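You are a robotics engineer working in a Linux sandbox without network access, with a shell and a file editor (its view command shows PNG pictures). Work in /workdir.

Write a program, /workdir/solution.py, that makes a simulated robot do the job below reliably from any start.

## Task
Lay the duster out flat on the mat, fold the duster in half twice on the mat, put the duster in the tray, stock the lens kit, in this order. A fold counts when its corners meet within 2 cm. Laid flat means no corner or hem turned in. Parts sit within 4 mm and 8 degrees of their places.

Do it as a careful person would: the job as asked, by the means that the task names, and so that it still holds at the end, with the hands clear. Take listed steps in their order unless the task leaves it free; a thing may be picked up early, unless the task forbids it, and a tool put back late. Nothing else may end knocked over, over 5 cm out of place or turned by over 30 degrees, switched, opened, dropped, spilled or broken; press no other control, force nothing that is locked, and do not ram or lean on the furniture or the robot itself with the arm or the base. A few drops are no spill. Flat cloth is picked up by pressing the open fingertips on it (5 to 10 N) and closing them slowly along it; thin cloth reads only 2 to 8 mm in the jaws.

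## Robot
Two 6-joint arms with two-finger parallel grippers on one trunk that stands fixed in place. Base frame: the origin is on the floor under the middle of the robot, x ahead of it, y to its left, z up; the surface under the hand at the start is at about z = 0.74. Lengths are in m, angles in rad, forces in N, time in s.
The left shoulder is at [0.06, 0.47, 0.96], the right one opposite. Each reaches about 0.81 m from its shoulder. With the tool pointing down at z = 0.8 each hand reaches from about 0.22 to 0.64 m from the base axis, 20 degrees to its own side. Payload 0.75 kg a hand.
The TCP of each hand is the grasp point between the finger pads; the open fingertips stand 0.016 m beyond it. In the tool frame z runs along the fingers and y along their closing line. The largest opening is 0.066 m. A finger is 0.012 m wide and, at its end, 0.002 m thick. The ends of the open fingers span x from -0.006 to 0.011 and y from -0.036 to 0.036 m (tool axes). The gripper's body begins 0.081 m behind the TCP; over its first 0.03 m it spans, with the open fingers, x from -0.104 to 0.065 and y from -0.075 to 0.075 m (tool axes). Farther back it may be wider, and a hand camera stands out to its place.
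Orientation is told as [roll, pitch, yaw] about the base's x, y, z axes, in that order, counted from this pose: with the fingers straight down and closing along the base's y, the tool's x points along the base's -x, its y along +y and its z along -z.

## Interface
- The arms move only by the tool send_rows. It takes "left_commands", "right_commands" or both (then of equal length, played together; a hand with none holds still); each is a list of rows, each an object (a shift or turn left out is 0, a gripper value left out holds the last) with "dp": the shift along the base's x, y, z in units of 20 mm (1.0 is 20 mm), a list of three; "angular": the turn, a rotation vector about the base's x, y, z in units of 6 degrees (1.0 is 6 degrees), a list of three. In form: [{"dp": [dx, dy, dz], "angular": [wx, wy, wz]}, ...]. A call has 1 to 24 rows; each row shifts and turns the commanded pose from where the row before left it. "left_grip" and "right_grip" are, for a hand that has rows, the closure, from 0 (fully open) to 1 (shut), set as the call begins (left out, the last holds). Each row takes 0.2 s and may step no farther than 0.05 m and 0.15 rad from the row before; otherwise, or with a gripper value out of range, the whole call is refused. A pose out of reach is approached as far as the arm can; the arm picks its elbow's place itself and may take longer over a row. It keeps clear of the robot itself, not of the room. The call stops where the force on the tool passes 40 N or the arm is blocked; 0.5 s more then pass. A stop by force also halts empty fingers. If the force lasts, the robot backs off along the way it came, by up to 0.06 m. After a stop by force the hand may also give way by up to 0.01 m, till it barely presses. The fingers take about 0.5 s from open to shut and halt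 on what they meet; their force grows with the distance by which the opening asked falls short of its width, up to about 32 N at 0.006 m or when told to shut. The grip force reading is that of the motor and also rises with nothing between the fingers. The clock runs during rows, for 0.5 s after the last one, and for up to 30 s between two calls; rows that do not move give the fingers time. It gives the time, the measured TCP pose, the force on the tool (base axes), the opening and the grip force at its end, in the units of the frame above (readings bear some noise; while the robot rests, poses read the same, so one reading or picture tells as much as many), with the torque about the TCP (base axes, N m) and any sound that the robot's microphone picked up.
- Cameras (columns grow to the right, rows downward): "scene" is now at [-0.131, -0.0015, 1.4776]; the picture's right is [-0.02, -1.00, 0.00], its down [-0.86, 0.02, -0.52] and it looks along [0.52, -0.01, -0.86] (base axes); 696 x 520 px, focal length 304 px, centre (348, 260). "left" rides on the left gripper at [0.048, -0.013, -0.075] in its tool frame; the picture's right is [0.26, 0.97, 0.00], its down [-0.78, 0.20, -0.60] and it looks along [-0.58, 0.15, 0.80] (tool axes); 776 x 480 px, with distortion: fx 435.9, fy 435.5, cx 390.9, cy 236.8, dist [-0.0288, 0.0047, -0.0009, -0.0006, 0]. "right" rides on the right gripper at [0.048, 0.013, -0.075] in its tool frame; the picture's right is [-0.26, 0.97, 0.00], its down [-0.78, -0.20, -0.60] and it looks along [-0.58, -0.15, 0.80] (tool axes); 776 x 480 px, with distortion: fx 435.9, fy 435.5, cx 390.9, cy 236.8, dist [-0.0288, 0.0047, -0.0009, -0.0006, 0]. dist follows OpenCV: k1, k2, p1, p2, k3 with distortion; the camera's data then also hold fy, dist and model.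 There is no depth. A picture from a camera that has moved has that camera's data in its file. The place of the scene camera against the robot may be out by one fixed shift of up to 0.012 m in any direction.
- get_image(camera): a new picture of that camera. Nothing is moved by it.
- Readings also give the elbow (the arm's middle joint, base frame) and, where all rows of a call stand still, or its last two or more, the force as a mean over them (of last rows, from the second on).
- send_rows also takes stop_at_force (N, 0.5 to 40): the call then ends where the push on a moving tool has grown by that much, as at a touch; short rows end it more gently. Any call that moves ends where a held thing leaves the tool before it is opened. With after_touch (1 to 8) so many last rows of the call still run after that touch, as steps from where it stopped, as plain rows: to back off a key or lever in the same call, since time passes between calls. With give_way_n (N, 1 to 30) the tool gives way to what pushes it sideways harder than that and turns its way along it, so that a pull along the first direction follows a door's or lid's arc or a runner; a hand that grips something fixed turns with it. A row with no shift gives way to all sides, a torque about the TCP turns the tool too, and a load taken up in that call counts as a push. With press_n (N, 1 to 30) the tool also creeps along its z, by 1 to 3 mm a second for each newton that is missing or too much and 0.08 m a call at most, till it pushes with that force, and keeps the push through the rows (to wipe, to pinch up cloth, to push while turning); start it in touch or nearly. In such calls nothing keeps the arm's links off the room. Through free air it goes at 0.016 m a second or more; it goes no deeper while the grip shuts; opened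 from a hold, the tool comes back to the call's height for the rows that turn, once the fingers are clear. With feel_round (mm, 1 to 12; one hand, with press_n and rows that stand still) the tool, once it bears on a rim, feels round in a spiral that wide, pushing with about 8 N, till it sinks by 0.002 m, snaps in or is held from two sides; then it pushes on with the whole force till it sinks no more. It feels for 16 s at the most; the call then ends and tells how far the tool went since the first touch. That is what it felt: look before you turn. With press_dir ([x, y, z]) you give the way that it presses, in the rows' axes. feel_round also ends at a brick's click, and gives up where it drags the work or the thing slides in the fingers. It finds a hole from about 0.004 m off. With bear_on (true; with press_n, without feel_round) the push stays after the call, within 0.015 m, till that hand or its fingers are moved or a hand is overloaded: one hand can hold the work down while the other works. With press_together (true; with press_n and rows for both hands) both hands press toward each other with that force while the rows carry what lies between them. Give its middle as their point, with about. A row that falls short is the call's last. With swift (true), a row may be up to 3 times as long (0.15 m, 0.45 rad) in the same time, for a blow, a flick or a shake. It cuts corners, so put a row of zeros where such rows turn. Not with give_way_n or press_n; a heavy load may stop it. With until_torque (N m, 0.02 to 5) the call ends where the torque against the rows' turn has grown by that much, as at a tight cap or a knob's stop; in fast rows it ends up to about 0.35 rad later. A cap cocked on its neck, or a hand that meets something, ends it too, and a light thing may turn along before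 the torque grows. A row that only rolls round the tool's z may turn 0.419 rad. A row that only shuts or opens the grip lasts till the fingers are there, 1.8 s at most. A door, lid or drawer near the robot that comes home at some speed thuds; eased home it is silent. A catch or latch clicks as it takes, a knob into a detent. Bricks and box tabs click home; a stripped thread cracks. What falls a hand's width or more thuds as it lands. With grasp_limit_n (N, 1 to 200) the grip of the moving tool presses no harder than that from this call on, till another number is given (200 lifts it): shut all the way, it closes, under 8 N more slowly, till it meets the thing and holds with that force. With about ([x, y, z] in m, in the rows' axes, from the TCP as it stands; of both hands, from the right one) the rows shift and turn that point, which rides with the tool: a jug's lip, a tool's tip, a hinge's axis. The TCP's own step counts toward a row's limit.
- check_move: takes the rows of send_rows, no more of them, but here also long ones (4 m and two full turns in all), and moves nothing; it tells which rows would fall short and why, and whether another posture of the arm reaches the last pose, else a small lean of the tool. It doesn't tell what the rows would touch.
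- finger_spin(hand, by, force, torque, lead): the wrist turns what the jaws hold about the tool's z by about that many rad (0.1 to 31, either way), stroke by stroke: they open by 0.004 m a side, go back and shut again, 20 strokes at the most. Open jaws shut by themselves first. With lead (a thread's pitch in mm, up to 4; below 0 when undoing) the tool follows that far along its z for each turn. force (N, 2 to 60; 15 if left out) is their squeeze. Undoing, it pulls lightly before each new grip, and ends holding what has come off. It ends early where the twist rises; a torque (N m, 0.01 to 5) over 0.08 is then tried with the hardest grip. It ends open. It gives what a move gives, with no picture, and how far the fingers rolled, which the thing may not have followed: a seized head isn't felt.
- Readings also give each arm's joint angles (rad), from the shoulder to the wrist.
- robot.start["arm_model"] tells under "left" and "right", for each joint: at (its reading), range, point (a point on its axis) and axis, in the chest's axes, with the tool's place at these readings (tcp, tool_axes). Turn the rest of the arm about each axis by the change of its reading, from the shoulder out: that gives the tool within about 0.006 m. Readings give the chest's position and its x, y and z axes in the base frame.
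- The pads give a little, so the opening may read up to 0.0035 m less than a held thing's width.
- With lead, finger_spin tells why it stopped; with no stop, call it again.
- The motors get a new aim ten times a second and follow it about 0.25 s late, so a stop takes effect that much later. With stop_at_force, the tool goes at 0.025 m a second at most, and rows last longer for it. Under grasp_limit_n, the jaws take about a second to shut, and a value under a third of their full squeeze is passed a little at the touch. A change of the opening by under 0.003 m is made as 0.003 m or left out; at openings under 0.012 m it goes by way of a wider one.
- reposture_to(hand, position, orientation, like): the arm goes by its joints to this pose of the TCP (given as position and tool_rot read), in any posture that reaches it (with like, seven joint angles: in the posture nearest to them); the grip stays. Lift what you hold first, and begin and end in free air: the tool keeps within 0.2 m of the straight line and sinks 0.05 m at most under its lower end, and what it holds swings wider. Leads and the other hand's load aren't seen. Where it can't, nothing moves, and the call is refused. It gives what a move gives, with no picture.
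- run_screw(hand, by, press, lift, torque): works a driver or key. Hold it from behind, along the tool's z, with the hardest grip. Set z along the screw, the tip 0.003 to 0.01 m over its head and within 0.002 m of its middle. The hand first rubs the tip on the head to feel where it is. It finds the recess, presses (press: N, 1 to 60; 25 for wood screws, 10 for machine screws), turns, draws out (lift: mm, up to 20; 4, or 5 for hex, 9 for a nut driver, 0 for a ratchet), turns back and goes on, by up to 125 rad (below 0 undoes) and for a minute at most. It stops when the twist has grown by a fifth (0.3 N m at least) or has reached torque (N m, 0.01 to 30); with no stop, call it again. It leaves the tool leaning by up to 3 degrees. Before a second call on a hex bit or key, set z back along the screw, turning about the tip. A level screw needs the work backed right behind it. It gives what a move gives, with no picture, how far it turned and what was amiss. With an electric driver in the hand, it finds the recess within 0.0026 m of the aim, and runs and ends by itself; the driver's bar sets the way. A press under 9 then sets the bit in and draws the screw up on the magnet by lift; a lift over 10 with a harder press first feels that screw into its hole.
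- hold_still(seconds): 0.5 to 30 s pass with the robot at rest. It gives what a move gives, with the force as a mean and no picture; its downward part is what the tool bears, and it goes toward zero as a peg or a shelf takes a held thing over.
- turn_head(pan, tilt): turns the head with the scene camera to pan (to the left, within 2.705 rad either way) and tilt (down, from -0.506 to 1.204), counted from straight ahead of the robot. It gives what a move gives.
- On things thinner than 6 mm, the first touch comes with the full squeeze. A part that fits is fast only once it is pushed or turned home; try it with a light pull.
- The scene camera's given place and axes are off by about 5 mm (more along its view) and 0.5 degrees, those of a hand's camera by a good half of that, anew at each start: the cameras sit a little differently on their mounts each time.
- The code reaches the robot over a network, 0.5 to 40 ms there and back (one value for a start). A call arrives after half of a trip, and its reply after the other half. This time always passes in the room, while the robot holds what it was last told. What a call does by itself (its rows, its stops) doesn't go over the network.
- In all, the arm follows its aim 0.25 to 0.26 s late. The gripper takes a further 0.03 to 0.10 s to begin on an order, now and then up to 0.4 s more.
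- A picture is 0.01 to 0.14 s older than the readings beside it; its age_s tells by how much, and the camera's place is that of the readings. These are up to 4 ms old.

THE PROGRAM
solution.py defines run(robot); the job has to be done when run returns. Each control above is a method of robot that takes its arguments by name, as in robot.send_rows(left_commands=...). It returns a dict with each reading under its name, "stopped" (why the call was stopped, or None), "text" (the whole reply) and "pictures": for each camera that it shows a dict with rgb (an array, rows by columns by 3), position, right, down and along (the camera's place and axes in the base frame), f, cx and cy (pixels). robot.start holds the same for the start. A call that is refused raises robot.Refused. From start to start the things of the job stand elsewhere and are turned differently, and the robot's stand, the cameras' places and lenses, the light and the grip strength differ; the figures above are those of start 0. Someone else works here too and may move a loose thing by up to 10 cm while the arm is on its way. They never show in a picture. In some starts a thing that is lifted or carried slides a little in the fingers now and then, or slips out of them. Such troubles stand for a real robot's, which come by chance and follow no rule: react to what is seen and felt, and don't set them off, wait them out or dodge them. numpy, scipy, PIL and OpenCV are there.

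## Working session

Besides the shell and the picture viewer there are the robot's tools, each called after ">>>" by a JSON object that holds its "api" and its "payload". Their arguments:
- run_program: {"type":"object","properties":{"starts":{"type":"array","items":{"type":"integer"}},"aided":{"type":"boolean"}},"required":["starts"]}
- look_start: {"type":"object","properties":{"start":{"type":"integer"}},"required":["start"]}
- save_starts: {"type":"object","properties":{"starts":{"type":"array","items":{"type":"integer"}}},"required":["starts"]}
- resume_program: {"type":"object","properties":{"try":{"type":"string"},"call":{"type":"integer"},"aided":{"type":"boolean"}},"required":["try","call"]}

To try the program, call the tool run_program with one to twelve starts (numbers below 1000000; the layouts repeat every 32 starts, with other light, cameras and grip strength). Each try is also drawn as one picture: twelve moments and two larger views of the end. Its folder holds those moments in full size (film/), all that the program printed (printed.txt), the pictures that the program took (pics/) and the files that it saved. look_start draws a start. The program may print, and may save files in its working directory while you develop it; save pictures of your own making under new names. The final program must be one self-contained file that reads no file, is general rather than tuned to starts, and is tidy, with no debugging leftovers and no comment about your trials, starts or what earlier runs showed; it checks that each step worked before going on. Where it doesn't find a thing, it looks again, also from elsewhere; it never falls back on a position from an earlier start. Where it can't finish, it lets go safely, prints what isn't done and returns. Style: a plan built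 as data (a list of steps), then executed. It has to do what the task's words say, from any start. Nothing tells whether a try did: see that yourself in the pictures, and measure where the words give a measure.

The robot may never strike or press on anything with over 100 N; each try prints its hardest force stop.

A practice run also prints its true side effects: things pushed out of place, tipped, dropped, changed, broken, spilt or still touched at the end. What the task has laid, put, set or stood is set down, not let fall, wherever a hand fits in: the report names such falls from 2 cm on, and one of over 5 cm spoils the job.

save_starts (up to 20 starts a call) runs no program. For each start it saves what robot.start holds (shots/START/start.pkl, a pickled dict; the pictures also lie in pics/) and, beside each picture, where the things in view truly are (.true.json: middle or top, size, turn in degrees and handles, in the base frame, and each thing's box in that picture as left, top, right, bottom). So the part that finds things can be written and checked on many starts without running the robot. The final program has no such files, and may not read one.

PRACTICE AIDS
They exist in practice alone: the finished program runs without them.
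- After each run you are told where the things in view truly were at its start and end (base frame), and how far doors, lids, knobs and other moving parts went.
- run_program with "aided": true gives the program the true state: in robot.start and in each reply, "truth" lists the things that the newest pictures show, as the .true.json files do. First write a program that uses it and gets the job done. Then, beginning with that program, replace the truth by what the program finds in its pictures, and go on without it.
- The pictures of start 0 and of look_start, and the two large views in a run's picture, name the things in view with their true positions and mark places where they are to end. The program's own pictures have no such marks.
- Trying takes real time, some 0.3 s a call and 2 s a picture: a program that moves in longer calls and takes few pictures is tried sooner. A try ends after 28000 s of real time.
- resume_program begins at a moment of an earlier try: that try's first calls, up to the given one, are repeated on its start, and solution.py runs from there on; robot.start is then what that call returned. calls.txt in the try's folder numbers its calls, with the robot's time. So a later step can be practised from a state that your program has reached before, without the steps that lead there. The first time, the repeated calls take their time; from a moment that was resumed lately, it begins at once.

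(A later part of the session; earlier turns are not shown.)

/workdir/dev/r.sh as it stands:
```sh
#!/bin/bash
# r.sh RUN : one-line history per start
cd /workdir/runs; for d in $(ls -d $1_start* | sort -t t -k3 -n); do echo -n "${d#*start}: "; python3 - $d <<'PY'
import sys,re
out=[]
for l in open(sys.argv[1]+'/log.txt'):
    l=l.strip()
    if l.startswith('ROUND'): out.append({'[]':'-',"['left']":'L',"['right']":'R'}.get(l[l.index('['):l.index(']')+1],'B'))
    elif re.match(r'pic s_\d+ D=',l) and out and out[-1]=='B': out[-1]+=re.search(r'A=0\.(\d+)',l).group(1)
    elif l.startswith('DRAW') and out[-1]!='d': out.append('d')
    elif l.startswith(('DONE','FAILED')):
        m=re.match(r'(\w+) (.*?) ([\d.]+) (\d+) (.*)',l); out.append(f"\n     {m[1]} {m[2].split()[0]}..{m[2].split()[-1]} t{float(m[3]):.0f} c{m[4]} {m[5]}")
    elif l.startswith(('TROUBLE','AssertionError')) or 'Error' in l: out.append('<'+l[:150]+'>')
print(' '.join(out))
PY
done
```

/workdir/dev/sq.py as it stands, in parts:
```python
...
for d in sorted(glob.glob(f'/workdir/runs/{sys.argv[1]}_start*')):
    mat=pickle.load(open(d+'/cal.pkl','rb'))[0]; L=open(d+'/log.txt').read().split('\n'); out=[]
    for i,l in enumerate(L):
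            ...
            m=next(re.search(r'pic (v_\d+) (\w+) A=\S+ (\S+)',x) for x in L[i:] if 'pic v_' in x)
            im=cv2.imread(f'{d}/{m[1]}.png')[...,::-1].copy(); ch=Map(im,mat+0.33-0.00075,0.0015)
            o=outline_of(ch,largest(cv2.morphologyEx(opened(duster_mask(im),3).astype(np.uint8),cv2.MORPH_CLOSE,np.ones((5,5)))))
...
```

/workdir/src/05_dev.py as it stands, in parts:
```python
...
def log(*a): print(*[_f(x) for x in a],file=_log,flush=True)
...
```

>>> {"api": "run_program", "payload": {"starts": [0,1,2,3,4,5,6,8,12,13,14,30], "aided": true}}

```text
start 0: the program ran to its end; ended at 675 s after 519 calls; force stops 0; side effects: lens cloth is still touched; picture: runs/071_start0/film.png
truly, at the start (base frame, m): duster middle [0.465, 0.035, 0.756], its own corners [[0.46, 0.122, 0.741], [0.512, 0.048, 0.754], [0.449, -0.105, 0.743], [0.418, 0.025, 0.745]], 19% lying open; mat top [0.463, 0.089, 0.741], turned -90.0 degrees; tray top [0.403, -0.236, 0.744], turned -90.0 degrees; lens spray bottle middle [0.498, -0.416, 0.788], turned -163.0 degrees; lens brush middle [0.546, -0.381, 0.79], turned -57.0 degrees; air blower middle [0.737, -0.421, 0.79], turned 53.0 degrees; swab tube middle [0.309, -0.417, 0.78], turned 154.0 degrees; tray middle [0.435, -0.236, 0.752], turned -90.0 degrees
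truly, at the end (base frame, m): duster middle [0.41, 0.065, 1.153], its own corners [[0.397, -0.087, 1.186], [0.382, 0.181, 1.132], [0.392, 0.199, 1.15], [0.418, -0.065, 1.147]], 18% lying open; mat top [0.463, 0.089, 0.741], turned -90.0 degrees; tray top [0.403, -0.236, 0.744], turned -90.0 degrees; lens spray bottle middle [0.498, -0.416, 0.788], turned -163.0 degrees; lens brush middle [0.546, -0.381, 0.79], turned -57.0 degrees; air blower middle [0.737, -0.421, 0.79], turned 53.0 degrees; swab tube middle [0.309, -0.417, 0.78], turned 154.0 degrees
EXC

start 1: the program ran to its end; ended at 690 s after 519 calls; force stops 0; side effects: none; picture: runs/071_start1/film.png
truly, at the start (base frame, m): duster middle [0.448, 0.166, 0.763], its own corners [[0.369, 0.222, 0.741], [0.459, 0.182, 0.742], [0.532, 0.06, 0.741], [0.54, 0.192, 0.742]], 20% lying open; mat top [0.463, 0.189, 0.741], turned -90.0 degrees; tray top [0.403, -0.136, 0.744], turned -90.0 degrees; lens spray bottle middle [0.439, -0.324, 0.788], turned 95.0 degrees; lens brush middle [0.584, -0.278, 0.79], turned -62.0 degrees; air blower middle [0.647, -0.208, 0.79], turned 89.0 degrees; swab tube middle [0.651, -0.292, 0.78], turned 47.0 degrees; tray middle [0.435, -0.136, 0.752], turned -90.0 degrees
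truly, at the end (base frame, m): duster middle [0.432, 0.082, 0.743], its own corners [[0.591, 0.155, 0.741], [0.584, 0.152, 0.751], [0.273, 0.151, 0.746], [0.276, 0.146, 0.744]], 49% lying open; mat top [0.463, 0.189, 0.741], turned -90.0 degrees; lens spray bottle middle [0.439, -0.324, 0.788], turned 95.0 degrees; lens brush middle [0.584, -0.278, 0.79], turned -62.0 degrees; air blower middle [0.647, -0.208, 0.79], turned 89.0 degrees; swab tube middle [0.651, -0.292, 0.78], turned 47.0 degrees; tray middle [0.435, -0.136, 0.752], turned -90.0 degrees; clamp bar middle [0.538, 0.539, 0.744], turned 0.0 degrees; lens wipe carton middle [0.883, 0.299, 0.757], turned -87.0 degrees; thumb nut middle [0.423, 0.534, 0.747], turned -90.0 degrees; thumb nut middle [0.348, 0.534, 0.747], turned -90.0 degrees; ferrule carton middle [0.888, 0.459, 0.777], turned -95.0 degrees; leaflet middle [0.804, -0.106, 0.873], turned -84.0 degrees; backup battery middle [0.573, 0.644, 0.761], turned -86.0 degrees; thumb nut middle [0.383, 0.599, 0.747], turned -90.0 degrees; supply module middle [0.473, 0.644, 0.761], turned -95.0 degrees
EXC

start 2: the program ran to its end; ended at 456 s after 376 calls; force stops 0; side effects: none; picture: runs/071_start2/film.png
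truly, at the start (base frame, m): duster middle [0.551, 0.108, 0.761], its own corners [[0.515, 0.182, 0.741], [0.577, 0.123, 0.75], [0.607, -0.019, 0.741], [0.642, 0.106, 0.741]], 22% lying open; mat top [0.513, 0.089, 0.741], turned -90.0 degrees; tray top [0.453, -0.236, 0.744], turned -90.0 degrees; lens spray bottle middle [0.444, -0.391, 0.788], turned 132.0 degrees; lens brush middle [0.662, -0.441, 0.79], turned -110.0 degrees; air blower middle [0.713, -0.398, 0.79], turned -99.0 degrees; swab tube middle [0.37, -0.423, 0.78], turned 1.0 degrees; tray middle [0.485, -0.236, 0.752], turned -90.0 degrees
truly, at the end (base frame, m): duster middle [0.492, 0.137, 0.743], its own corners [[0.65, 0.208, 0.745], [0.651, 0.209, 0.744], [0.335, 0.207, 0.745], [0.339, 0.212, 0.746]], 50% lying open; mat top [0.513, 0.089, 0.741], turned -90.0 degrees; tray top [0.453, -0.236, 0.744], turned -90.0 degrees; lens spray bottle middle [0.444, -0.391, 0.788], turned 132.0 degrees; lens brush middle [0.662, -0.441, 0.79], turned -110.0 degrees; air blower middle [0.713, -0.398, 0.79], turned -99.0 degrees; swab tube middle [0.37, -0.423, 0.78], turned 1.0 degrees; thumb nut middle [0.473, 0.434, 0.747], turned -90.0 degrees; clamp bar middle [0.588, 0.439, 0.744], turned 0.0 degrees; thumb nut middle [0.398, 0.434, 0.747], turned -90.0 degrees; thumb nut middle [0.433, 0.499, 0.747], turned -90.0 degrees; supply module middle [0.523, 0.544, 0.761], turned -95.0 degrees; backup battery middle [0.623, 0.544, 0.761], turned -86.0 degrees; screw terminal middle [0.373, 0.584, 0.756], turned -90.0 degrees; tray middle [0.485, -0.236, 0.752], turned -90.0 degrees; screw terminal middle [0.373, 0.616, 0.756], turned -90.0 degrees
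the duster's edge is not where it was
the duster's edge is not where it was
the duster's edge is not where it was
the duster's edge is not where it was
the duster's edge is not where it was
the duster's edge is not where it was
not done: fold the duster again
not done: put the duster in the tray
not done: stock the lens spray bottle
not done: stock the lens brush
not done: stock the air blower
not done: stock the swab tube

start 3: the program ran to its end; ended at 696 s after 490 calls; force stops 0; side effects: none; picture: runs/071_start3/film.png
truly, at the start (base frame, m): duster middle [0.411, 0.043, 0.76], its own corners [[0.383, 0.104, 0.741], [0.418, 0.064, 0.759], [0.461, -0.078, 0.742], [0.361, 0.016, 0.746]], 20% lying open; mat top [0.463, 0.089, 0.741], turned -90.0 degrees; tray top [0.403, -0.236, 0.744], turned -90.0 degrees; lens spray bottle middle [0.622, -0.447, 0.788], turned 27.0 degrees; lens brush middle [0.629, -0.357, 0.79], turned -71.0 degrees; air blower middle [0.317, -0.422, 0.79], turned -60.0 degrees; swab tube middle [0.501, -0.386, 0.78], turned 1.0 degrees; tray middle [0.435, -0.236, 0.752], turned -90.0 degrees
truly, at the end (base frame, m): duster middle [0.404, -0.246, 0.75], its own corners [[0.322, -0.188, 0.754], [0.322, -0.195, 0.754], [0.328, -0.164, 0.745], [0.326, -0.18, 0.745]], 25% lying open; mat top [0.463, 0.089, 0.741], turned -90.0 degrees; tray top [0.403, -0.236, 0.744], turned -90.0 degrees; lens spray bottle middle [0.622, -0.447, 0.788], turned 27.0 degrees; lens brush middle [0.629, -0.357, 0.79], turned -71.0 degrees; air blower middle [0.317, -0.422, 0.79], turned -60.0 degrees; swab tube middle [0.501, -0.386, 0.78], turned 1.0 degrees; thumb nut middle [0.348, 0.434, 0.747], turned -90.0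 degrees; screw terminal middle [0.323, 0.584, 0.756], turned -90.0 degrees; thumb nut middle [0.383, 0.499, 0.747], turned -90.0 degrees; screw terminal middle [0.323, 0.616, 0.756], turned -90.0 degrees; thumb nut middle [0.423, 0.434, 0.747], turned -90.0 degrees; supply module middle [0.473, 0.544, 0.761], turned -95.0 degrees; clamp bar middle [0.538, 0.439, 0.744], turned 0.0 degrees; backup battery middle [0.573, 0.544, 0.761], turned -86.0 degrees

start 4: the program ran to its end; ended at 678 s after 519 calls; force stops 0; side effects: lens cloth is still touched; picture: runs/071_start4/film.png
truly, at the start (base frame, m): duster middle [0.477, 0.146, 0.76], its own corners [[0.47, 0.228, 0.741], [0.515, 0.163, 0.741], [0.456, 0.003, 0.743], [0.536, 0.152, 0.742]], 21% lying open; mat top [0.463, 0.189, 0.741], turned -90.0 degrees; tray top [0.403, -0.136, 0.744], turned -90.0 degrees; lens spray bottle middle [0.651, -0.227, 0.788], turned -163.0 degrees; lens brush middle [0.651, -0.314, 0.79], turned -60.0 degrees; air blower middle [0.402, -0.309, 0.79], turned -78.0 degrees; swab tube middle [0.541, -0.339, 0.78], turned -107.0 degrees; tray middle [0.435, -0.136, 0.752], turned -90.0 degrees
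truly, at the end (base frame, m): duster middle [0.342, 0.223, 0.749], its own corners [[0.259, 0.438, 0.744], [0.452, 0.22, 0.741], [0.271, 0.011, 0.791], [0.476, 0.221, 0.744]], 43% lying open; mat top [0.463, 0.189, 0.741], turned -90.0 degrees; lens spray bottle middle [0.651, -0.227, 0.788], turned -163.0 degrees; lens brush middle [0.651, -0.314, 0.79], turned -60.0 degrees; swab tube middle [0.541, -0.339, 0.78], turned -107.0 degrees; tray middle [0.435, -0.136, 0.752], turned -90.0 degrees; thumb nut middle [0.423, 0.534, 0.747], turned -90.0 degrees; thumb nut middle [0.348, 0.534, 0.747], turned -90.0 degrees; clamp bar middle [0.538, 0.539, 0.744], turned 0.0 degrees; thumb nut middle [0.383, 0.599, 0.747], turned -90.0 degrees
EXC

start 5: the program ran to its end; ended at 375 s after 269 calls; force stops 0; side effects: none; picture: runs/071_start5/film.png
truly, at the start (base frame, m): duster middle [0.408, 0.177, 0.761], its own corners [[0.355, 0.236, 0.741], [0.423, 0.199, 0.752], [0.508, 0.087, 0.741], [0.47, 0.186, 0.748]], 18% lying open; mat top [0.463, 0.189, 0.741], turned -90.0 degrees; tray top [0.403, -0.136, 0.744], turned -90.0 degrees; lens spray bottle middle [0.314, -0.331, 0.788], turned -83.0 degrees; lens brush middle [0.646, -0.291, 0.79], turned -87.0 degrees; air blower middle [0.58, -0.361, 0.79], turned -106.0 degrees; swab tube middle [0.619, -0.131, 0.78], turned -168.0 degrees; tray middle [0.435, -0.136, 0.752], turned -90.0 degrees
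truly, at the end (base frame, m): duster middle [0.415, -0.143, 0.753], its own corners [[0.349, -0.062, 0.747], [0.358, -0.073, 0.749], [0.343, -0.063, 0.745], [0.351, -0.062, 0.746]], 22% lying open; mat top [0.463, 0.189, 0.741], turned -90.0 degrees; tray top [0.403, -0.136, 0.744], turned -90.0 degrees; lens spray bottle middle [0.314, -0.331, 0.788], turned -83.0 degrees; lens brush middle [0.646, -0.291, 0.79], turned -87.0 degrees; air blower middle [0.58, -0.361, 0.79], turned -106.0 degrees; swab tube middle [0.619, -0.131, 0.78], turned -168.0 degrees; thumb nut middle [0.348, 0.534, 0.747], turned -90.0 degrees; thumb nut middle [0.423, 0.534, 0.747], turned -90.0 degrees; thumb nut middle [0.383, 0.599, 0.747], turned -90.0 degrees; screw terminal middle [0.323, 0.684, 0.756], turned -90.0 degrees; screw terminal middle [0.323, 0.716, 0.756], turned -90.0 degrees; supply module middle [0.473, 0.644, 0.761], turned -95.0 degrees; clamp bar middle [0.538, 0.539, 0.744], turned 0.0 degrees

start 6: the program ran to its end; ended at 734 s after 519 calls; force stops 0; side effects: none; picture: runs/071_start6/film.png
truly, at the start (base frame, m): duster middle [0.441, 0.149, 0.764], its own corners [[0.418, 0.224, 0.741], [0.467, 0.159, 0.741], [0.434, 0.009, 0.742], [0.503, 0.154, 0.741]], 20% lying open; tray top [0.403, -0.136, 0.744], turned -90.0 degrees; lens spray bottle middle [0.379, -0.305, 0.788], turned -79.0 degrees; lens brush middle [0.687, -0.238, 0.79], turned -116.0 degrees; air blower middle [0.324, -0.383, 0.79], turned -56.0 degrees; swab tube middle [0.498, -0.342, 0.78], turned 172.0 degrees; tray middle [0.435, -0.136, 0.752], turned -90.0 degrees; leaflet middle [0.794, 0.01, 0.873], turned -88.0 degrees; thumb nut middle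 [0.423, 0.534, 0.747], turned -90.0 degrees; thumb nut middle [0.348, 0.534, 0.747], turned -90.0 degrees
truly, at the end (base frame, m): duster middle [0.4, 0.082, 0.75], its own corners [[0.477, 0.156, 0.747], [0.476, 0.147, 0.743], [0.471, 0.156, 0.743], [0.466, 0.153, 0.754]], 24% lying open; mat top [0.463, 0.189, 0.741], turned -90.0 degrees; lens spray bottle middle [0.379, -0.305, 0.788], turned -79.0 degrees; lens brush middle [0.687, -0.238, 0.79], turned -116.0 degrees; air blower middle [0.324, -0.383, 0.79], turned -56.0 degrees; swab tube middle [0.498, -0.342, 0.78], turned 172.0 degrees; tray middle [0.435, -0.136, 0.752], turned -90.0 degrees; thumb nut middle [0.348, 0.534, 0.747], turned -90.0 degrees; thumb nut middle [0.423, 0.534, 0.747], turned -90.0 degrees
EXC

start 8: the program ran to its end; ended at 724 s after 519 calls; force stops 0; side effects: none; picture: runs/071_start8/film.png
truly, at the start (base frame, m): duster middle [0.472, 0.224, 0.763], its own corners [[0.415, 0.292, 0.741], [0.484, 0.229, 0.746], [0.571, 0.125, 0.741], [0.444, 0.181, 0.741]], 19% lying open; mat top [0.513, 0.239, 0.741], turned -90.0 degrees; tray top [0.453, -0.086, 0.744], turned -90.0 degrees; lens spray bottle middle [0.515, -0.265, 0.788], turned -111.0 degrees; lens brush middle [0.654, -0.163, 0.79], turned -59.0 degrees; air blower middle [0.416, -0.238, 0.79], turned 22.0 degrees; swab tube middle [0.534, -0.32, 0.78], turned -174.0 degrees; tray middle [0.485, -0.086, 0.752], turned -90.0 degrees
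truly, at the end (base frame, m): duster middle [0.474, 0.207, 0.745], its own corners [[0.641, 0.346, 0.744], [0.338, 0.355, 0.744], [0.344, 0.041, 0.75], [0.554, 0.129, 0.741]], 74% lying open; mat top [0.513, 0.239, 0.741], turned -90.0 degrees; tray top [0.453, -0.086, 0.744], turned -90.0 degrees; lens spray bottle middle [0.515, -0.265, 0.788], turned -111.0 degrees; lens brush middle [0.654, -0.163, 0.79], turned -59.0 degrees; air blower middle [0.416, -0.238, 0.79], turned 22.0 degrees; swab tube middle [0.534, -0.32, 0.78], turned -174.0 degrees; thumb nut middle [0.398, 0.584, 0.747], turned -90.0 degrees; thumb nut middle [0.473, 0.584, 0.747], turned -90.0 degrees; thumb nut middle [0.433, 0.649, 0.747], turned -90.0 degrees; screw terminal middle [0.373, 0.734, 0.756], turned -90.0 degrees
EXC

start 12: the program ran to its end; ended at 686 s after 519 calls; force stops 0; side effects: lens cloth is still touched; picture: runs/071_start12/film.png
truly, at the start (base frame, m): duster middle [0.391, 0.083, 0.762], its own corners [[0.373, 0.175, 0.741], [0.422, 0.103, 0.742], [0.36, -0.069, 0.741], [0.452, 0.092, 0.741]], 22% lying open; mat top [0.463, 0.139, 0.741], turned -90.0 degrees; tray top [0.403, -0.186, 0.744], turned -90.0 degrees; lens spray bottle middle [0.618, -0.238, 0.788], turned -127.0 degrees; lens brush middle [0.716, -0.339, 0.79], turned -85.0 degrees; air blower middle [0.48, -0.356, 0.79], turned 139.0 degrees; swab tube middle [0.376, -0.4, 0.78], turned -12.0 degrees; tray middle [0.435, -0.186, 0.752], turned -90.0 degrees
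truly, at the end (base frame, m): duster middle [0.403, 0.089, 1.192], its own corners [[0.35, 0.051, 1.132], [0.401, 0.094, 1.414], [0.422, 0.039, 1.118], [0.447, 0.096, 0.999]], 15% lying open; mat top [0.463, 0.139, 0.741], turned -90.0 degrees; tray top [0.403, -0.186, 0.744], turned -90.0 degrees; lens spray bottle middle [0.618, -0.238, 0.788], turned -127.0 degrees; air blower middle [0.48, -0.356, 0.79], turned 139.0 degrees; swab tube middle [0.376, -0.4, 0.78], turned -12.0 degrees; tray middle [0.435, -0.186, 0.752], turned -90.0 degrees; leaflet middle [0.772, -0.079, 0.873], turned -96.0 degrees
EXC

start 13: the program ran to its end; ended at 738 s after 519 calls; force stops 0; side effects: none; picture: runs/071_start13/film.png
truly, at the start (base frame, m): duster middle [0.402, 0.168, 0.76], its own corners [[0.36, 0.245, 0.741], [0.426, 0.196, 0.742], [0.459, 0.042, 0.741], [0.376, 0.138, 0.764]], 18% lying open; mat top [0.463, 0.189, 0.741], turned -90.0 degrees; tray top [0.403, -0.136, 0.744], turned -90.0 degrees; lens spray bottle middle [0.365, -0.346, 0.788], turned -77.0 degrees; lens brush middle [0.664, -0.28, 0.79], turned -52.0 degrees; air blower middle [0.678, -0.135, 0.79], turned 143.0 degrees; swab tube middle [0.306, -0.293, 0.78], turned 82.0 degrees; tray middle [0.435, -0.136, 0.752], turned -90.0 degrees
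truly, at the end (base frame, m): duster middle [0.328, 0.185, 0.732], its own corners [[0.468, 0.351, 0.741], [0.22, 0.33, 0.661], [0.232, 0.022, 0.68], [0.48, 0.038, 0.752]], 80% lying open; mat top [0.463, 0.189, 0.741], turned -90.0 degrees; tray top [0.403, -0.136, 0.744], turned -90.0 degrees; lens spray bottle middle [0.365, -0.346, 0.788], turned -77.0 degrees; lens brush middle [0.664, -0.28, 0.79], turned -52.0 degrees; air blower middle [0.678, -0.135, 0.79], turned 143.0 degrees; swab tube middle [0.306, -0.293, 0.78], turned 82.0 degrees; thumb nut middle [0.348, 0.534, 0.747], turned -90.0 degrees; thumb nut middle [0.423, 0.534, 0.747], turned -90.0 degrees; thumb nut middle [0.383, 0.599, 0.747], turned -90.0 degrees; screw terminal middle [0.323, 0.684, 0.756], turned -90.0 degrees; screw terminal middle [0.323, 0.716, 0.756], turned -90.0 degrees; supply module middle [0.473, 0.644, 0.761], turned -95.0 degrees; tray middle [0.435, -0.136, 0.752], turned -90.0 degrees; clamp bar middle [0.538, 0.539, 0.744], turned 0.0 degrees
EXC

start 14: the program ran to its end; ended at 527 s after 388 calls; force stops 0; side effects: none; picture: runs/071_start14/film.png
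truly, at the start (base frame, m): duster middle [0.509, 0.165, 0.761], its own corners [[0.508, 0.244, 0.741], [0.549, 0.175, 0.741], [0.508, 0.023, 0.741], [0.456, 0.162, 0.742]], 20% lying open; mat top [0.463, 0.189, 0.741], turned -90.0 degrees; tray top [0.403, -0.136, 0.744], turned -90.0 degrees; lens spray bottle middle [0.441, -0.347, 0.788], turned 104.0 degrees; lens brush middle [0.614, -0.277, 0.79], turned -124.0 degrees; air blower middle [0.531, -0.345, 0.79], turned -158.0 degrees; swab tube middle [0.404, -0.297, 0.78], turned -96.0 degrees; tray middle [0.435, -0.136, 0.752], turned -90.0 degrees
truly, at the end (base frame, m): duster middle [0.411, -0.151, 0.75], its own corners [[0.325, -0.101, 0.75], [0.328, -0.09, 0.745], [0.327, -0.085, 0.749], [0.321, -0.087, 0.751]], 25% lying open; mat top [0.463, 0.189, 0.741], turned -90.0 degrees; tray top [0.403, -0.136, 0.744], turned -90.0 degrees; lens spray bottle middle [0.441, -0.347, 0.788], turned 104.0 degrees; lens brush middle [0.614, -0.277, 0.79], turned -124.0 degrees; air blower middle [0.531, -0.345, 0.79], turned -158.0 degrees; swab tube middle [0.404, -0.297, 0.78], turned -96.0 degrees; thumb nut middle [0.348, 0.534, 0.747], turned -90.0 degrees; thumb nut middle [0.423, 0.534, 0.747], turned -90.0 degrees; thumb nut middle [0.383, 0.599, 0.747], turned -90.0 degrees; screw terminal middle [0.323, 0.684, 0.756], turned -90.0 degrees; screw terminal middle [0.323, 0.716, 0.756], turned -90.0 degrees; supply module middle [0.473, 0.644, 0.761], turned -95.0 degrees; clamp bar middle [0.538, 0.539, 0.744], turned 0.0 degrees

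start 30: the program ran to its end; ended at 693 s after 519 calls; force stops 0; side effects: lens cloth is still touched; picture: runs/071_start30/film.png
truly, at the start (base frame, m): duster middle [0.494, 0.23, 0.762], its own corners [[0.465, 0.326, 0.741], [0.517, 0.25, 0.758], [0.569, 0.114, 0.741], [0.407, 0.165, 0.746]], 24% lying open; mat top [0.463, 0.289, 0.741], turned -90.0 degrees; tray top [0.403, -0.036, 0.744], turned -90.0 degrees; lens spray bottle middle [0.296, -0.193, 0.788], turned 57.0 degrees; lens brush middle [0.572, -0.243, 0.79], turned -87.0 degrees; air blower middle [0.407, -0.235, 0.79], turned -28.0 degrees; swab tube middle [0.505, -0.21, 0.78], turned -75.0 degrees; tray middle [0.435, -0.036, 0.752], turned -90.0 degrees
truly, at the end (base frame, m): duster middle [0.384, -0.013, 1.221], its own corners [[0.383, -0.066, 1.025], [0.321, -0.013, 1.167], [0.383, -0.048, 1.407], [0.361, -0.06, 1.135]], 9% lying open; mat top [0.463, 0.289, 0.741], turned -90.0 degrees; tray top [0.403, -0.036, 0.744], turned -90.0 degrees; lens spray bottle middle [0.296, -0.193, 0.788], turned 57.0 degrees; lens brush middle [0.572, -0.243, 0.79], turned -87.0 degrees; air blower middle [0.407, -0.235, 0.79], turned -28.0 degrees; swab tube middle [0.505, -0.21, 0.78], turned -75.0 degrees; tray middle [0.435, -0.036, 0.752], turned -90.0 degrees; leaflet middle [0.774, -0.044, 0.873], turned -88.0 degrees
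EXC
```

```bash
cd /workdir; dev/r.sh 071 | cut -c1-330; python3 dev/m.py 071_0,071_4,071_12 14 140 v
```

```text
0: - R L R B053 B070 - B080 - B086 - d 
     DONE lay..flat t364 c272 [[316.0, 317.0, 448.0], 1.0, 0.749] 
     DONE fold..once t416 c310 [[4.0, 316.0, 317.0], 0.5, 0.748] 
     FAILED fold..again t495 c373 [[9.0, 16.0, 17.0], 0.27, 0.764] - L R L R <AssertionError: too many calls>
1: - L R L B050 B087 - d - B083 - d - B081 - d - B080 - d - - L B056 B094 - d 
     DONE lay..flat t635 c474 [[313.0, 313.0, 444.0], 0.99, 0.752] 
     DONE fold..once t685 c512 [[8.0, 315.0, 318.0], 0.49, 0.761] <AssertionError: too many calls>
2: - L R B048 - L B050 B092 - d 
     DONE lay..flat t256 c186 [[313.0, 314.0, 442.0], 0.99, 0.75] 
     DONE fold..once t309 c228 [[6.0, 315.0, 316.0], 0.5, 0.755] <TROUBLE 251 the duster's edge is not where it was> 
     FAILED fold..again t330 c251 [[6.0, 315.0, 316.0], 0.5, 0.755] <TROUBLE 276 the duster's edge is not where it was> 
     FAILED fold..again t356 c276 [[6.0, 315.0, 316.0], 0.5, 0.755] <TROUBLE 301 the duster's edge is not where it was> 
     FAILED fold..again t381 c301 [[6.0, 315.0, 316.0], 0.5, 0.755] <TROUBLE 326 the duster's edge is not where it was> 
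     FAILED fold..again t405 c326 [[6.0, 315.0, 316.0], 0.5, 0.755] <TROUBLE 351 the duster's edge is not where it was> 
     FAILED fold..again t431 c351 [[6.0, 315.0, 316.0], 0.5, 0.755] <TROUBLE 376 the duster's edge is not where it was> 
     FAILED fold..again t456 c376 [[6.0, 315.0, 316.0], 0.5, 0.755]
3: - L R B036 B075 R - R L B050 B083 - L B048 B094 - d 
     DONE lay..flat t501 c349 [[312.0, 316.0, 438.0], 0.95, 0.755] 
     DONE fold..once t551 c387 [[3.0, 313.0, 314.0], 0.5, 0.754] 
     DONE fold..again t648 c464 [[16.0, 17.0, 30.0], 0.26, 0.767] 
     DONE put..tray t695 c490 [[16.0, 25.0, 32.0], 0.25, 0.787]
4: - L R B050 B044 L R - L R - L R B047 B071 - L B044 <AssertionError: too many calls>
5: - L R L B056 B085 - d 
     DONE lay..flat t200 c142 [[312.0, 313.0, 444.0], 1.0, 0.749] 
     DONE fold..once t254 c182 [[15.0, 316.0, 318.0], 0.49, 0.76] 
     DONE fold..again t336 c243 [[11.0, 11.0, 12.0], 0.25, 0.767] 
     DONE put..tray t374 c269 [[13.0, 14.0, 18.0], 0.22, 0.78]
6: - L R L R L B051 B091 - d - B082 - B090 - d - B083 L R L B050 B081 - d 
     DONE lay..flat t589 c409 [[313.0, 315.0, 443.0], 0.97, 0.748] 
     DONE fold..once t644 c449 [[12.0, 316.0, 319.0], 0.5, 0.753] <AssertionError: too many calls>
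8: - L R L B046 B083 - d - L B045 B094 - d - L R B048 B078 - d - B085 - d - L B039 B076 - d <AssertionError: too many calls>
12: - L R B052 B073 - d 
     DONE lay..flat t170 c124 [[316.0, 317.0, 448.0], 1.0, 0.751] 
     DONE fold..once t220 c162 [[4.0, 316.0, 317.0], 0.49, 0.753] 
     FAILED fold..again t296 c222 [[21.0, 23.0, 39.0], 0.24, 0.774] - R L R L - L R B046 B065 L <AssertionError: too many calls>
13: - L R L R L B056 B083 - B084 - d - B085 - d - B088 - d - R B048 B067 - L R B042 B076 - <AssertionError: too many calls>
14: - L R B048 B071 - L B048 B088 - d 
     DONE lay..flat t349 c256 [[316.0, 317.0, 445.0], 0.99, 0.747] 
     DONE fold..once t400 c294 [[4.0, 317.0, 318.0], 0.5, 0.756] 
     DONE fold..again t484 c362 [[12.0, 13.0, 17.0], 0.25, 0.767] 
     DONE put..tray t526 c388 [[11.0, 15.0, 16.0], 0.25, 0.77]
30: - L R B046 B080 - d - B083 - d - - - L - L R B039 B070 - d - B075 R B049 B049 L R B <AssertionError: too many calls>
(1960, 700)
```

View /workdir/pics/a.png

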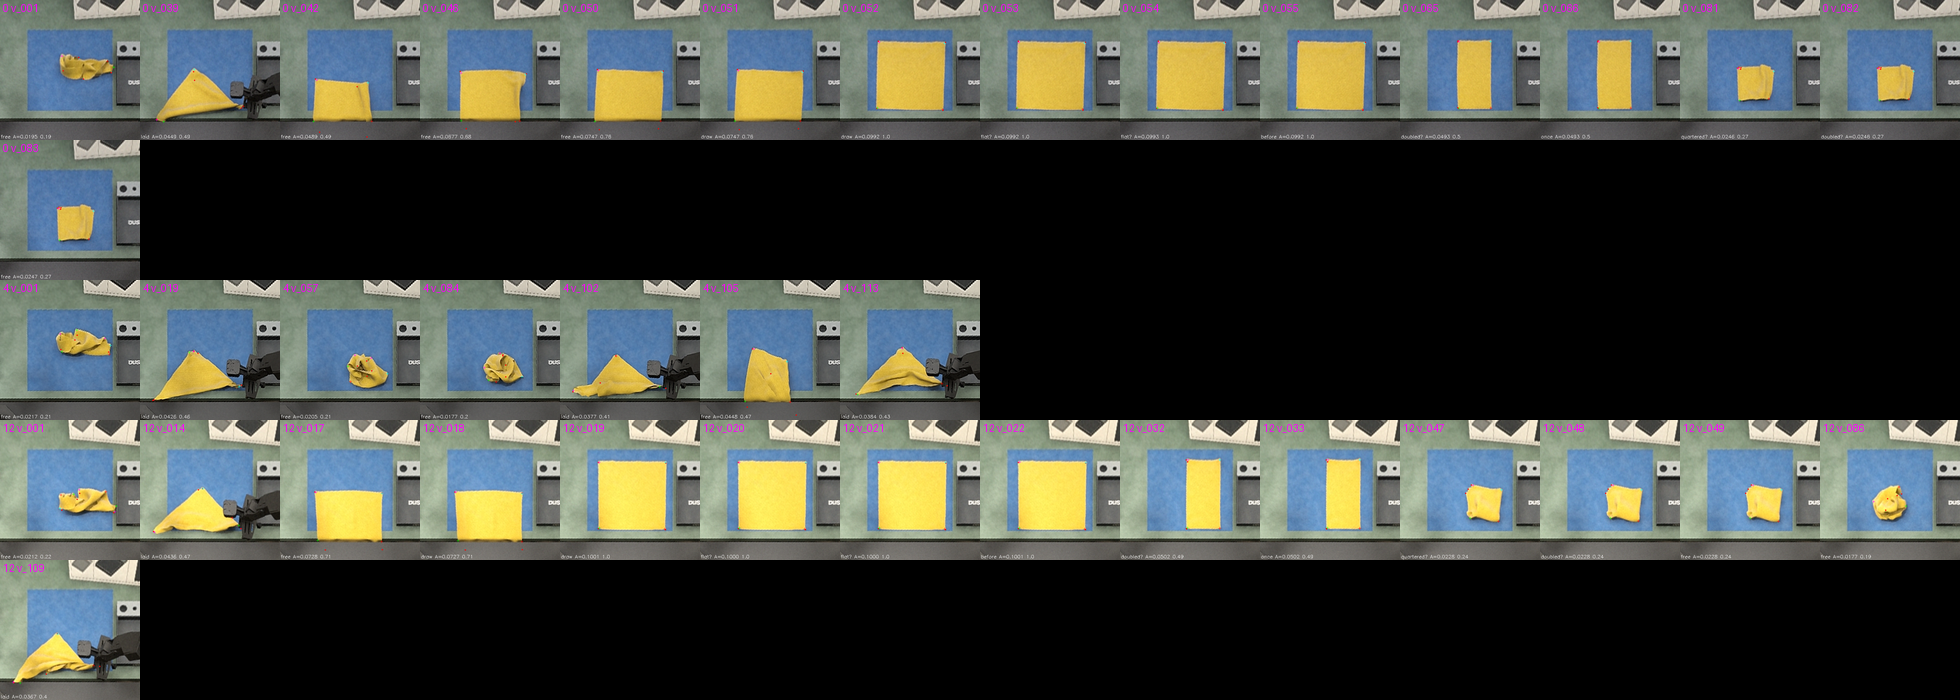

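```bash
cd /workdir && cat > dev/pick.py <<'E'
import sys,glob,re,cv2,numpy as np
# pick.py RUN starts regex cols width [after]: pictures whose log line matches (and the next few v pictures)
run,starts,pat,cols,w=sys.argv[1],sys.argv[2].split(','),sys.argv[3],int(sys.argv[4]),int(sys.argv[5]); ims=[]
crop=[int(x) for x in sys.argv[6].split(',')] if len(sys.argv)>6 else None
for s in starts:
    d=f'/workdir/runs/{run}_start{s}'
    for l in open(d+'/log.txt'):
        m=re.match(r'\s+pic (\w+) (.*) rt',l)
        if m and re.search(pat,m[1]+' '+m[2]):
            im=cv2.imread(f'{d}/{m[1]}.png')
            if crop and m[1][0]=='v': im=im[crop[0]:crop[1],crop[2]:crop[3]]
            k=w/max(im.shape[:2]); im=cv2.resize(im,None,fx=k,fy=k,interpolation=cv2.INTER_AREA if k<1 else cv2.INTER_CUBIC); c=np.zeros((w,w,3),np.uint8); c[:im.shape[0],:im.shape[1]]=im[:w,:w]
            cv2.putText(c,f'{s} {m[1]} '+(m[2].split()[-1] if crop else ''),(2,12),0,0.42,(255,0,255)); ims.append(c)
ims+=[np.zeros_like(ims[0])]*(-len(ims)%cols)
out=np.vstack([np.hstack(ims[i:i+cols]) for i in range(0,len(ims),cols)]); cv2.imwrite('/workdir/pics/a.png',out); print(out.shape)
E
python3 dev/pick.py 071 1,6,13,8,30 'v_.*draw' 10 196 70,410,60,400; grep -h '^SHEET flat' runs/071_start{1,6,13}/log.txt | sed 's/.*\]\] \(\[[^]]*\] \[[^]]*\] [0-9.]*\).*/\1/'
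```

```text
(784, 1960, 3)
[0.322, 0.265, 0.32, 0.315] [0.006, 0.001, 0.003, 0.007] 0.0267
[0.309, 0.289, 0.323, 0.307] [0.001, 0.003, 0.006, 0.007] 0.0102
[0.325, 0.247, 0.323, 0.314] [0.007, 0.002, 0.004, 0.005] 0.0308
[0.323, 0.29, 0.324, 0.311] [0.001, 0.004, 0.004, 0.006] 0.0097
[0.321, 0.319, 0.314, 0.311] [0.002, 0.008, 0.006, 0.007] 0.0055
[0.321, 0.319, 0.314, 0.311] [0.002, 0.008, 0.005, 0.007] 0.0055
[0.325, 0.297, 0.32, 0.296] [0.006, 0.016, 0.004, 0.006] 0.0118
[0.315, 0.319, 0.318, 0.31] [0.001, 0.011, 0.007, 0.004] 0.0264
[0.323, 0.318, 0.314, 0.31] [0.001, 0.009, 0.005, 0.008] 0.0068
[0.323, 0.318, 0.314, 0.31] [0.001, 0.009, 0.005, 0.008] 0.0068
[0.313, 0.282, 0.317, 0.318] [0.006, 0.001, 0.003, 0.008] 0.0093
[0.314, 0.287, 0.314, 0.312] [0.001, 0.011, 0.003, 0.008] 0.0152
[0.31, 0.298, 0.313, 0.314] [0.001, 0.003, 0.004, 0.009] 0.0075
```

View /workdir/pics/a.png

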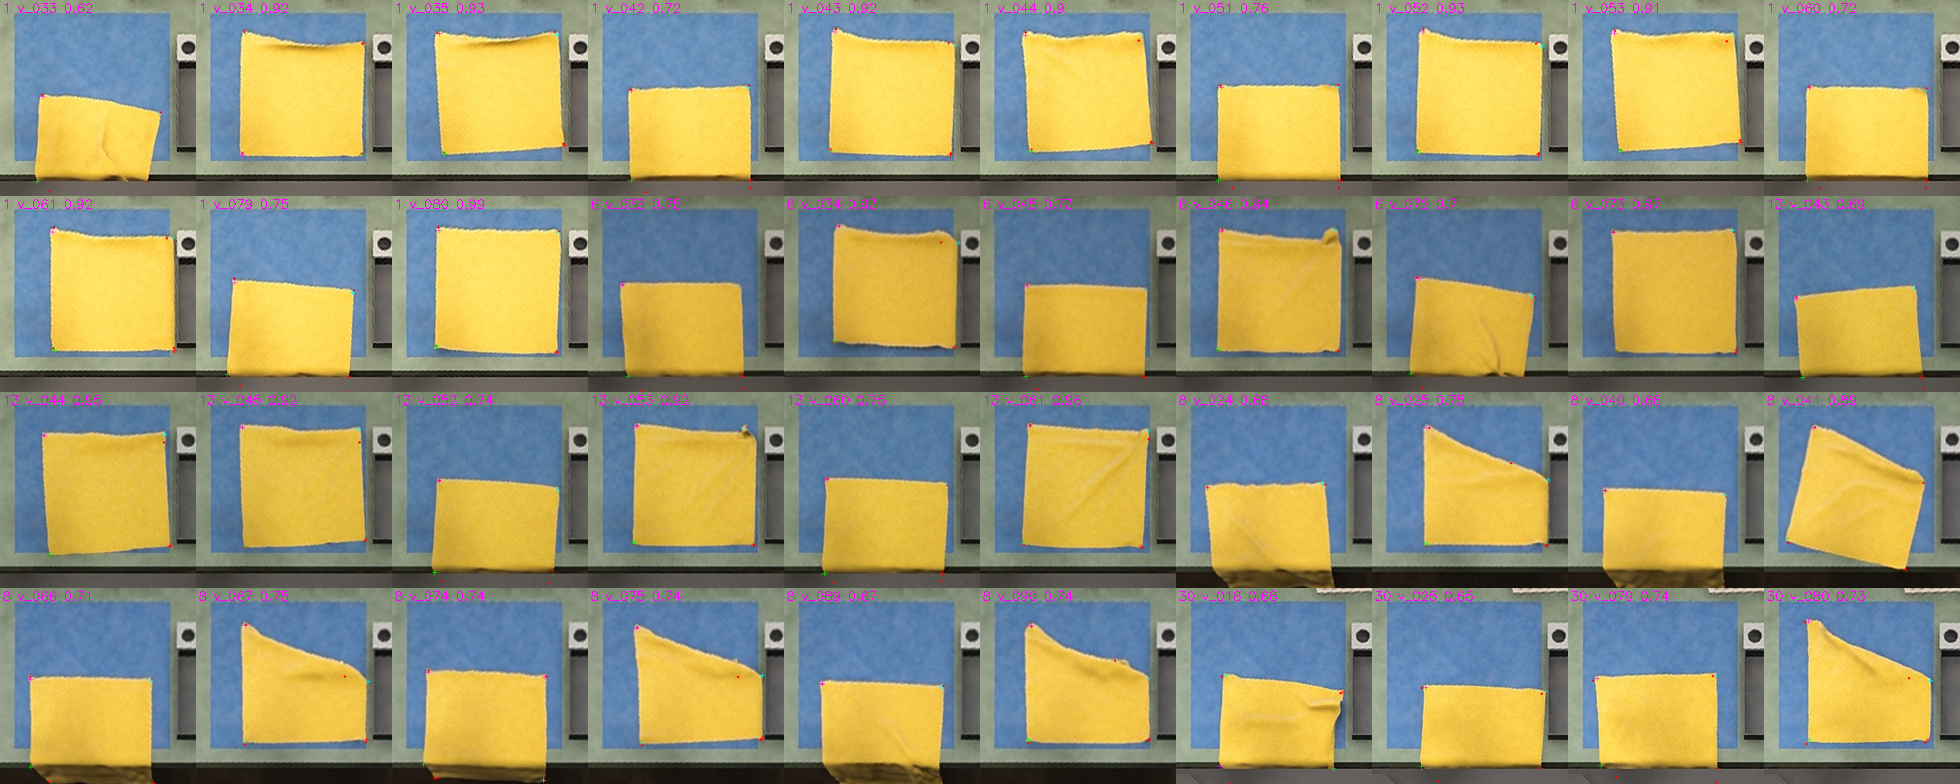

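```bash
cd /workdir && for s in 0 3 12 5 14 6 2; do echo "== $s"; awk '/STEP fold the duster again/{n++} n==1' runs/071_start$s/log.txt | grep '^AIM\|^SHUT\|^SLID\|^HUNG\|^DOWN\|^SHEET q\|^TROUB' | awk '/^SHEET q/{print; exit} {print}' | sed 's/^\(SHUT [^[]*\).*/\1/; s/^\(SLID [^]]*\]\).*/\1/; s/^SHEET.*\]\] \(\[[^]]*\] \[[^]]*\] [0-9.]*\).*/\1/; s/^AIM \(.\)[a-z]* [0-9.]* /\1/' | tr '\n' ' ' | cut -c1-800; echo; done; python3 dev/pick.py 071 0,3,12,5,14,6 'v_.*(once|quartered|in tray)' 8 240 100,400,120,420
```

```text
== 0
r[-3.6, -3.7] r[5.2, 6.2] SHUT 340 right 0.0048 21.5  SLID [5.971, -25.215] l[6.1, 5.7] l[7.8, 7.9] l[8.8, 8.6] SHUT 364 left 0.0021 7.6  HUNG [[0.541, 0.141, 0.766], [0.557, 0.142, 0.767], [0.567, 0.13, 0.771], [0.514, 0.139, 0.773]] 0.1184 0.1256 [0.0021, 0.0016] DOWN 368 [[0.478, 0.131, 0.742], [0.477, 0.15, 0.741], [0.481, 0.137, 0.747], [0.473, 0.133, 0.741]] 0.1162 [0.171, 0.156, 0.153, 0.155] [0.004, 0.019, 0.009, 0.005] 0.0127 

== 3
r[16.4, 16.7] r[5.8, 7.5] r[1.9, 3.3] r[5.6, 6.2] SHUT 423 right 0.0057 7.0  SLID [7.122, -25.797] l[8.4, 8.6] SHUT 441 left 0.0 16.5  l[11.4, 10.0] l[10.6, 9.7] SHUT 455 left 0.0017 30.8  HUNG [[0.539, 0.133, 0.768], [0.533, 0.149, 0.783], [0.507, 0.135, 0.75], [0.507, 0.131, 0.767]] 0.1166 0.1258 [0.0018, 0.0017] DOWN 459 [[0.475, 0.14, 0.751], [0.456, 0.15, 0.754], [0.488, 0.147, 0.741], [0.472, 0.146, 0.741]] 0.1182 [0.155, 0.148, 0.155, 0.169] [0.009, 0.004, 0.003, 0.004] 0.0061 

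== 12
r[-1.8, -1.3] r[4.9, 5.6] SHUT 192 right 0.0022 8.7  SLID [4.939, -26.534] l[4.5, 4.3] l[9.1, 9.0] SHUT 213 left 0.0018 8.2  HUNG [[0.531, 0.159, 0.772], [0.509, 0.155, 0.781], [0.508, 0.161, 0.774], [0.558, 0.146, 0.767]] 0.1177 0.1274 [0.0018, 0.0022] DOWN 217 [[0.469, 0.156, 0.742], [0.452, 0.157, 0.741], [0.472, 0.145, 0.741], [0.484, 0.141, 0.754]] 0.1176 [0.16, 0.152, 0.149, 0.147] [0.017, 0.001, 0.005, 0.005] 0.0112 

== 5
r[1.8, 1.1] r[5.6, 5.2] SHUT 212 right 0.0025 9.2  SLID [4.239, -28.436] l[7.3, 7.5] l[8.7, 8.5] SHUT 234 left 0.0021 5.9  HUNG [[0.529, 0.161, 0.765], [0.565, 0.153, 0.774], [0.521, 0.155, 0.769], [0.529, 0.158, 0.766]] 0.119 0.1279 [0.0021, 0.0025] DOWN 238 [[0.474, 0.162, 0.741], [0.473, 0.151, 0.746], [0.473, 0.149, 0.741], [0.474, 0.151, 0.742]] 0.1149 [0.153, 0.166, 0.156, 0.158] [0.004, 0.011, 0.003, 0.007] 0.0076 

== 14
r[-1.7, 0.0] r[5.7, 6.9] r[5.6, 7.5] SHUT 329 right 0.0086 11.7  SLID [3.223, -25.586] l[6.6, 7.3] l[8.0, 8.9] l[9.0, 10.4] SHUT 353 left 0.0026 2.1  HUNG [[0.565, 0.157, 0.768], [0.528, 0.162, 0.782], [0.531, 0.168, 0.767], [0.534, 0.166, 0.767]] 0.1223 0.1339 [0.0019, 0.0086] DOWN 357 [[0.479, 0.148, 0.746], [0.469, 0.156, 0.742], [0.474, 0.159, 0.745], [0.475, 0.165, 0.747]] 0.1232 [0.167, 0.151, 0.154, 0.152] [0.007, 0.004, 0.009, 0.004] 0.0092 

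== 6
r[7.0, 7.6] r[6.1, 6.5] r[1.2, 1.1] r[6.9, 7.6] r[5.6, 5.9] r[7.2, 7.7] SHUT 491 right 0.002 3.8  SLID [3.892, -28.121] l[7.5, 7.1] l[9.6, 8.6] SHUT 513 left 0.002 10.5  HUNG [[0.546, 0.152, 0.764], [0.532, 0.147, 0.767], [0.526, 0.152, 0.771], [0.557, 0.145, 0.779]] 0.114 0.1257 [0.002, 0.002] DOWN 517 [[0.477, 0.156, 0.746], [0.476, 0.147, 0.742], [0.471, 0.156, 0.743], [0.468, 0.149, 0.754]] 0.114 

== 2
TROUBLE 251 the duster's edge is not where it was 

(480, 1920, 3)
```

View /workdir/pics/a.png

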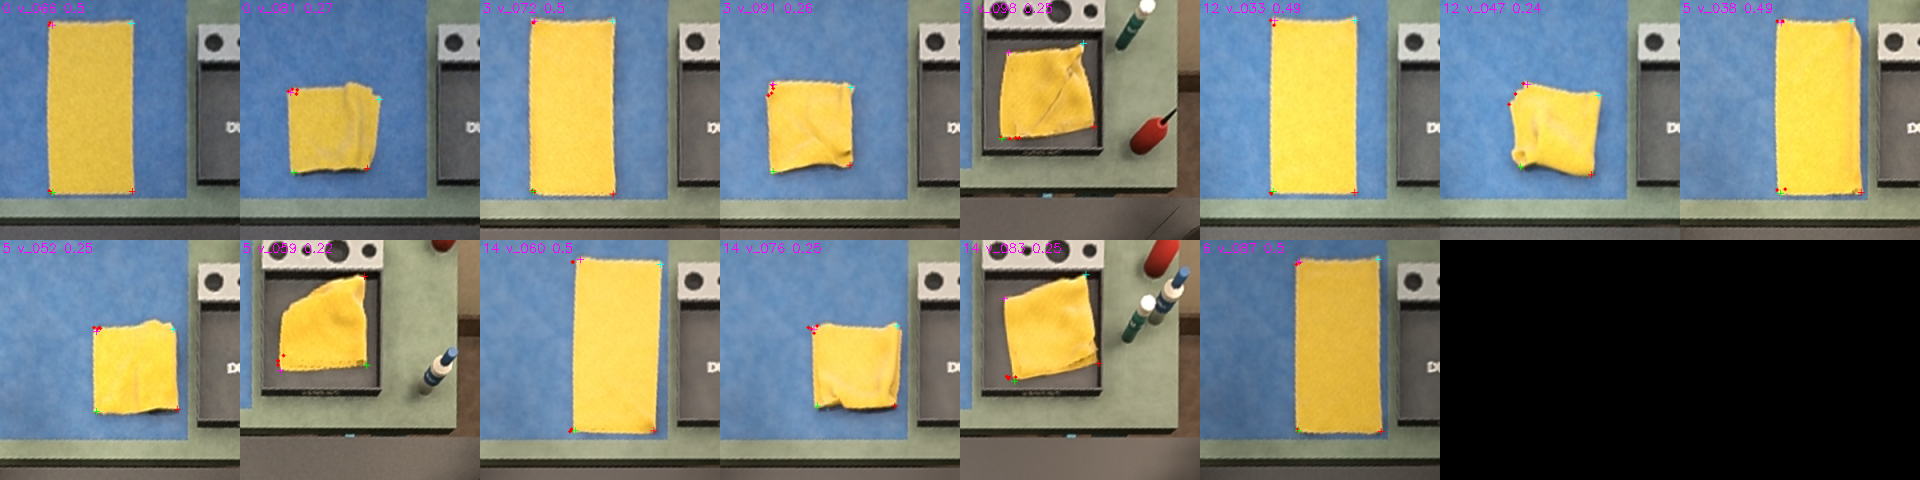

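```bash
cd /workdir && ls -t dev/*.py | tr '\n' ' '; ls *.md notes* 2>/dev/null; for r in $(seq 40 66); do d=$(ls -d runs/0${r}_start* | head -1); echo "$r $(ls -d runs/0${r}_start* | wc -l) $(wc -l < $d/log.txt) $(grep -v '^  ' $d/log.txt | cut -c1-12 | awk '{print $1}' | uniq | head -14 | tr '\n' ' ')"; done; python3 dev/pick.py 071 12,3 '^(h_|s_.*hung)' 8 240 >/dev/null; python3 dev/m.py 071_12 8 240 h,s 36 46; cp pics/a.png pics/b.png;  python3 dev/m.py 071_3 8 240 h,s 78 90; python3 -c "
import cv2,numpy as np
cv2.imwrite('/workdir/pics/a.png',np.vstack([cv2.imread('/workdir/pics/b.png'),cv2.imread('/workdir/pics/a.png')]))"
```

```text
dev/pick.py dev/sq.py dev/hang.py dev/air.py dev/w1.py dev/cal.py dev/tri.py dev/lays.py dev/z8.py dev/t1.py dev/z7.py dev/z6.py dev/z5.py dev/z4.py dev/off.py dev/z3.py dev/z2.py dev/z1.py dev/y7.py dev/y5.py dev/c.py dev/y6.py dev/y4.py dev/y3.py dev/y2.py dev/y1.py dev/y0.py dev/k2.py dev/k1.py dev/x7.py dev/slide.py dev/grips.py dev/x6.py dev/x5.py dev/x4.py dev/x3.py dev/xl.py dev/x2.py dev/x1.py dev/m.py dev/e8.py dev/lib3.py dev/e7.py dev/e6.py dev/e5.py dev/job1.py dev/grid.py dev/e4.py dev/vis1.py dev/lib2.py dev/lib1.py dev/e3.py dev/lib0.py dev/mont.py dev/e2.py dev/e1.py 40 1 53 calibrated TOP SHEET SPREAD TOUCH SPREAD 
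41 1 51 calibrated TOP SHEET SPREAD TOUCH SPREAD 
42 1 45 calibrated TOP SHEET SPREAD TOUCH SPREAD 
43 1 40 calibrated TOP SHEET SPREAD BORDER TOUCH SPREAD 
44 1 43 calibrated TOP SHEET SPREAD TOUCH SPREAD 
45 1 25 calibrated SPREAD TOP SHEET SPREAD 
46 1 26 calibrated C stretch C 
47 1 28 calibrated SPREAD 
48 1 33 calibrated SPREAD 
49 1 111 calibrated TOP SHEET CORNER BORDER TOUCH SHUT HUNG DOWN MARK TOP SHEET CORNER BORDER 
50 1 114 calibrated TOP SHEET CORNER BORDER TOUCH SHUT HUNG DOWN MARK TOP SHEET CORNER BORDER 
51 1 52 calibrated TOP SHEET CORNER BORDER TOUCH SHUT HUNG DOWN RESULT 
52 1 50 calibrated TOP SHEET CORNER BORDER TOUCH SHUT HUNG DOWN RESULT 
53 1 80 calibrated TOP SHEET CORNER BORDER MARK TOUCH SLID TOUCH SHUT FREE TOUCH SHUT HUNG 
54 1 99 calibrated TOP SHEET CORNER MARK TOUCH SLID AIM TOUCH AIM TOUCH SHUT FREE AIM 
55 1 229 calibrated AIM TOUCH AIM TOUCH AIM TOUCH AIM TOUCH AIM TOUCH AIM TOUCH SHUT 
56 1 107 calibrated TOP SHEET CORNER MARK TOUCH SLID AIM TOUCH AIM TOUCH AIM TOUCH AIM 
57 1 71 calibrated TOP SHEET CORNER MARK AIM TOUCH AIM TOUCH AIM TOUCH AIM TOUCH AIM 
58 1 71 calibrated TOP SHEET CORNER MARK TOUCH SLID MARK AIM TOUCH AIM TOUCH SHUT MARK 
59 1 70 calibrated released TOUCH SLID MARK at CLAMPED AIM TOUCH AIM TOUCH SHUT MARK HUNG 
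60 1 62 calibrated TOUCH SLID FREE AIM TOUCH AIM TOUCH AIM TOUCH AIM TOUCH Traceback <run_path>.F 
61 1 124 calibrated TOP SHEET CORNER MARK TOUCH SHUT MARK UP AIM TOUCH AIM TOUCH AIM 
62 1 67 calibrated TOUCH SLID FREE AIM TOUCH SHUT MARK SPREAD HUNG DOWN MARK TOP SHEET 
63 1 53 calibrated TOUCH SLID FREE AIM TOUCH AIM TOUCH AIM TOUCH SHUT MARK HUNG DOWN 
64 1 49 calibrated TOP SHEET EDGE TOUCH STEP MARK HUNG DOWN SPREAD 
65 1 47 calibrated TOP SHEET CORNER TOUCH SHUT MARK SPREAD 
66 1 47 calibrated TOP SHEET CORNER TOUCH SHUT MARK SPREAD 
(1920, 358)
(1920, 364)
```

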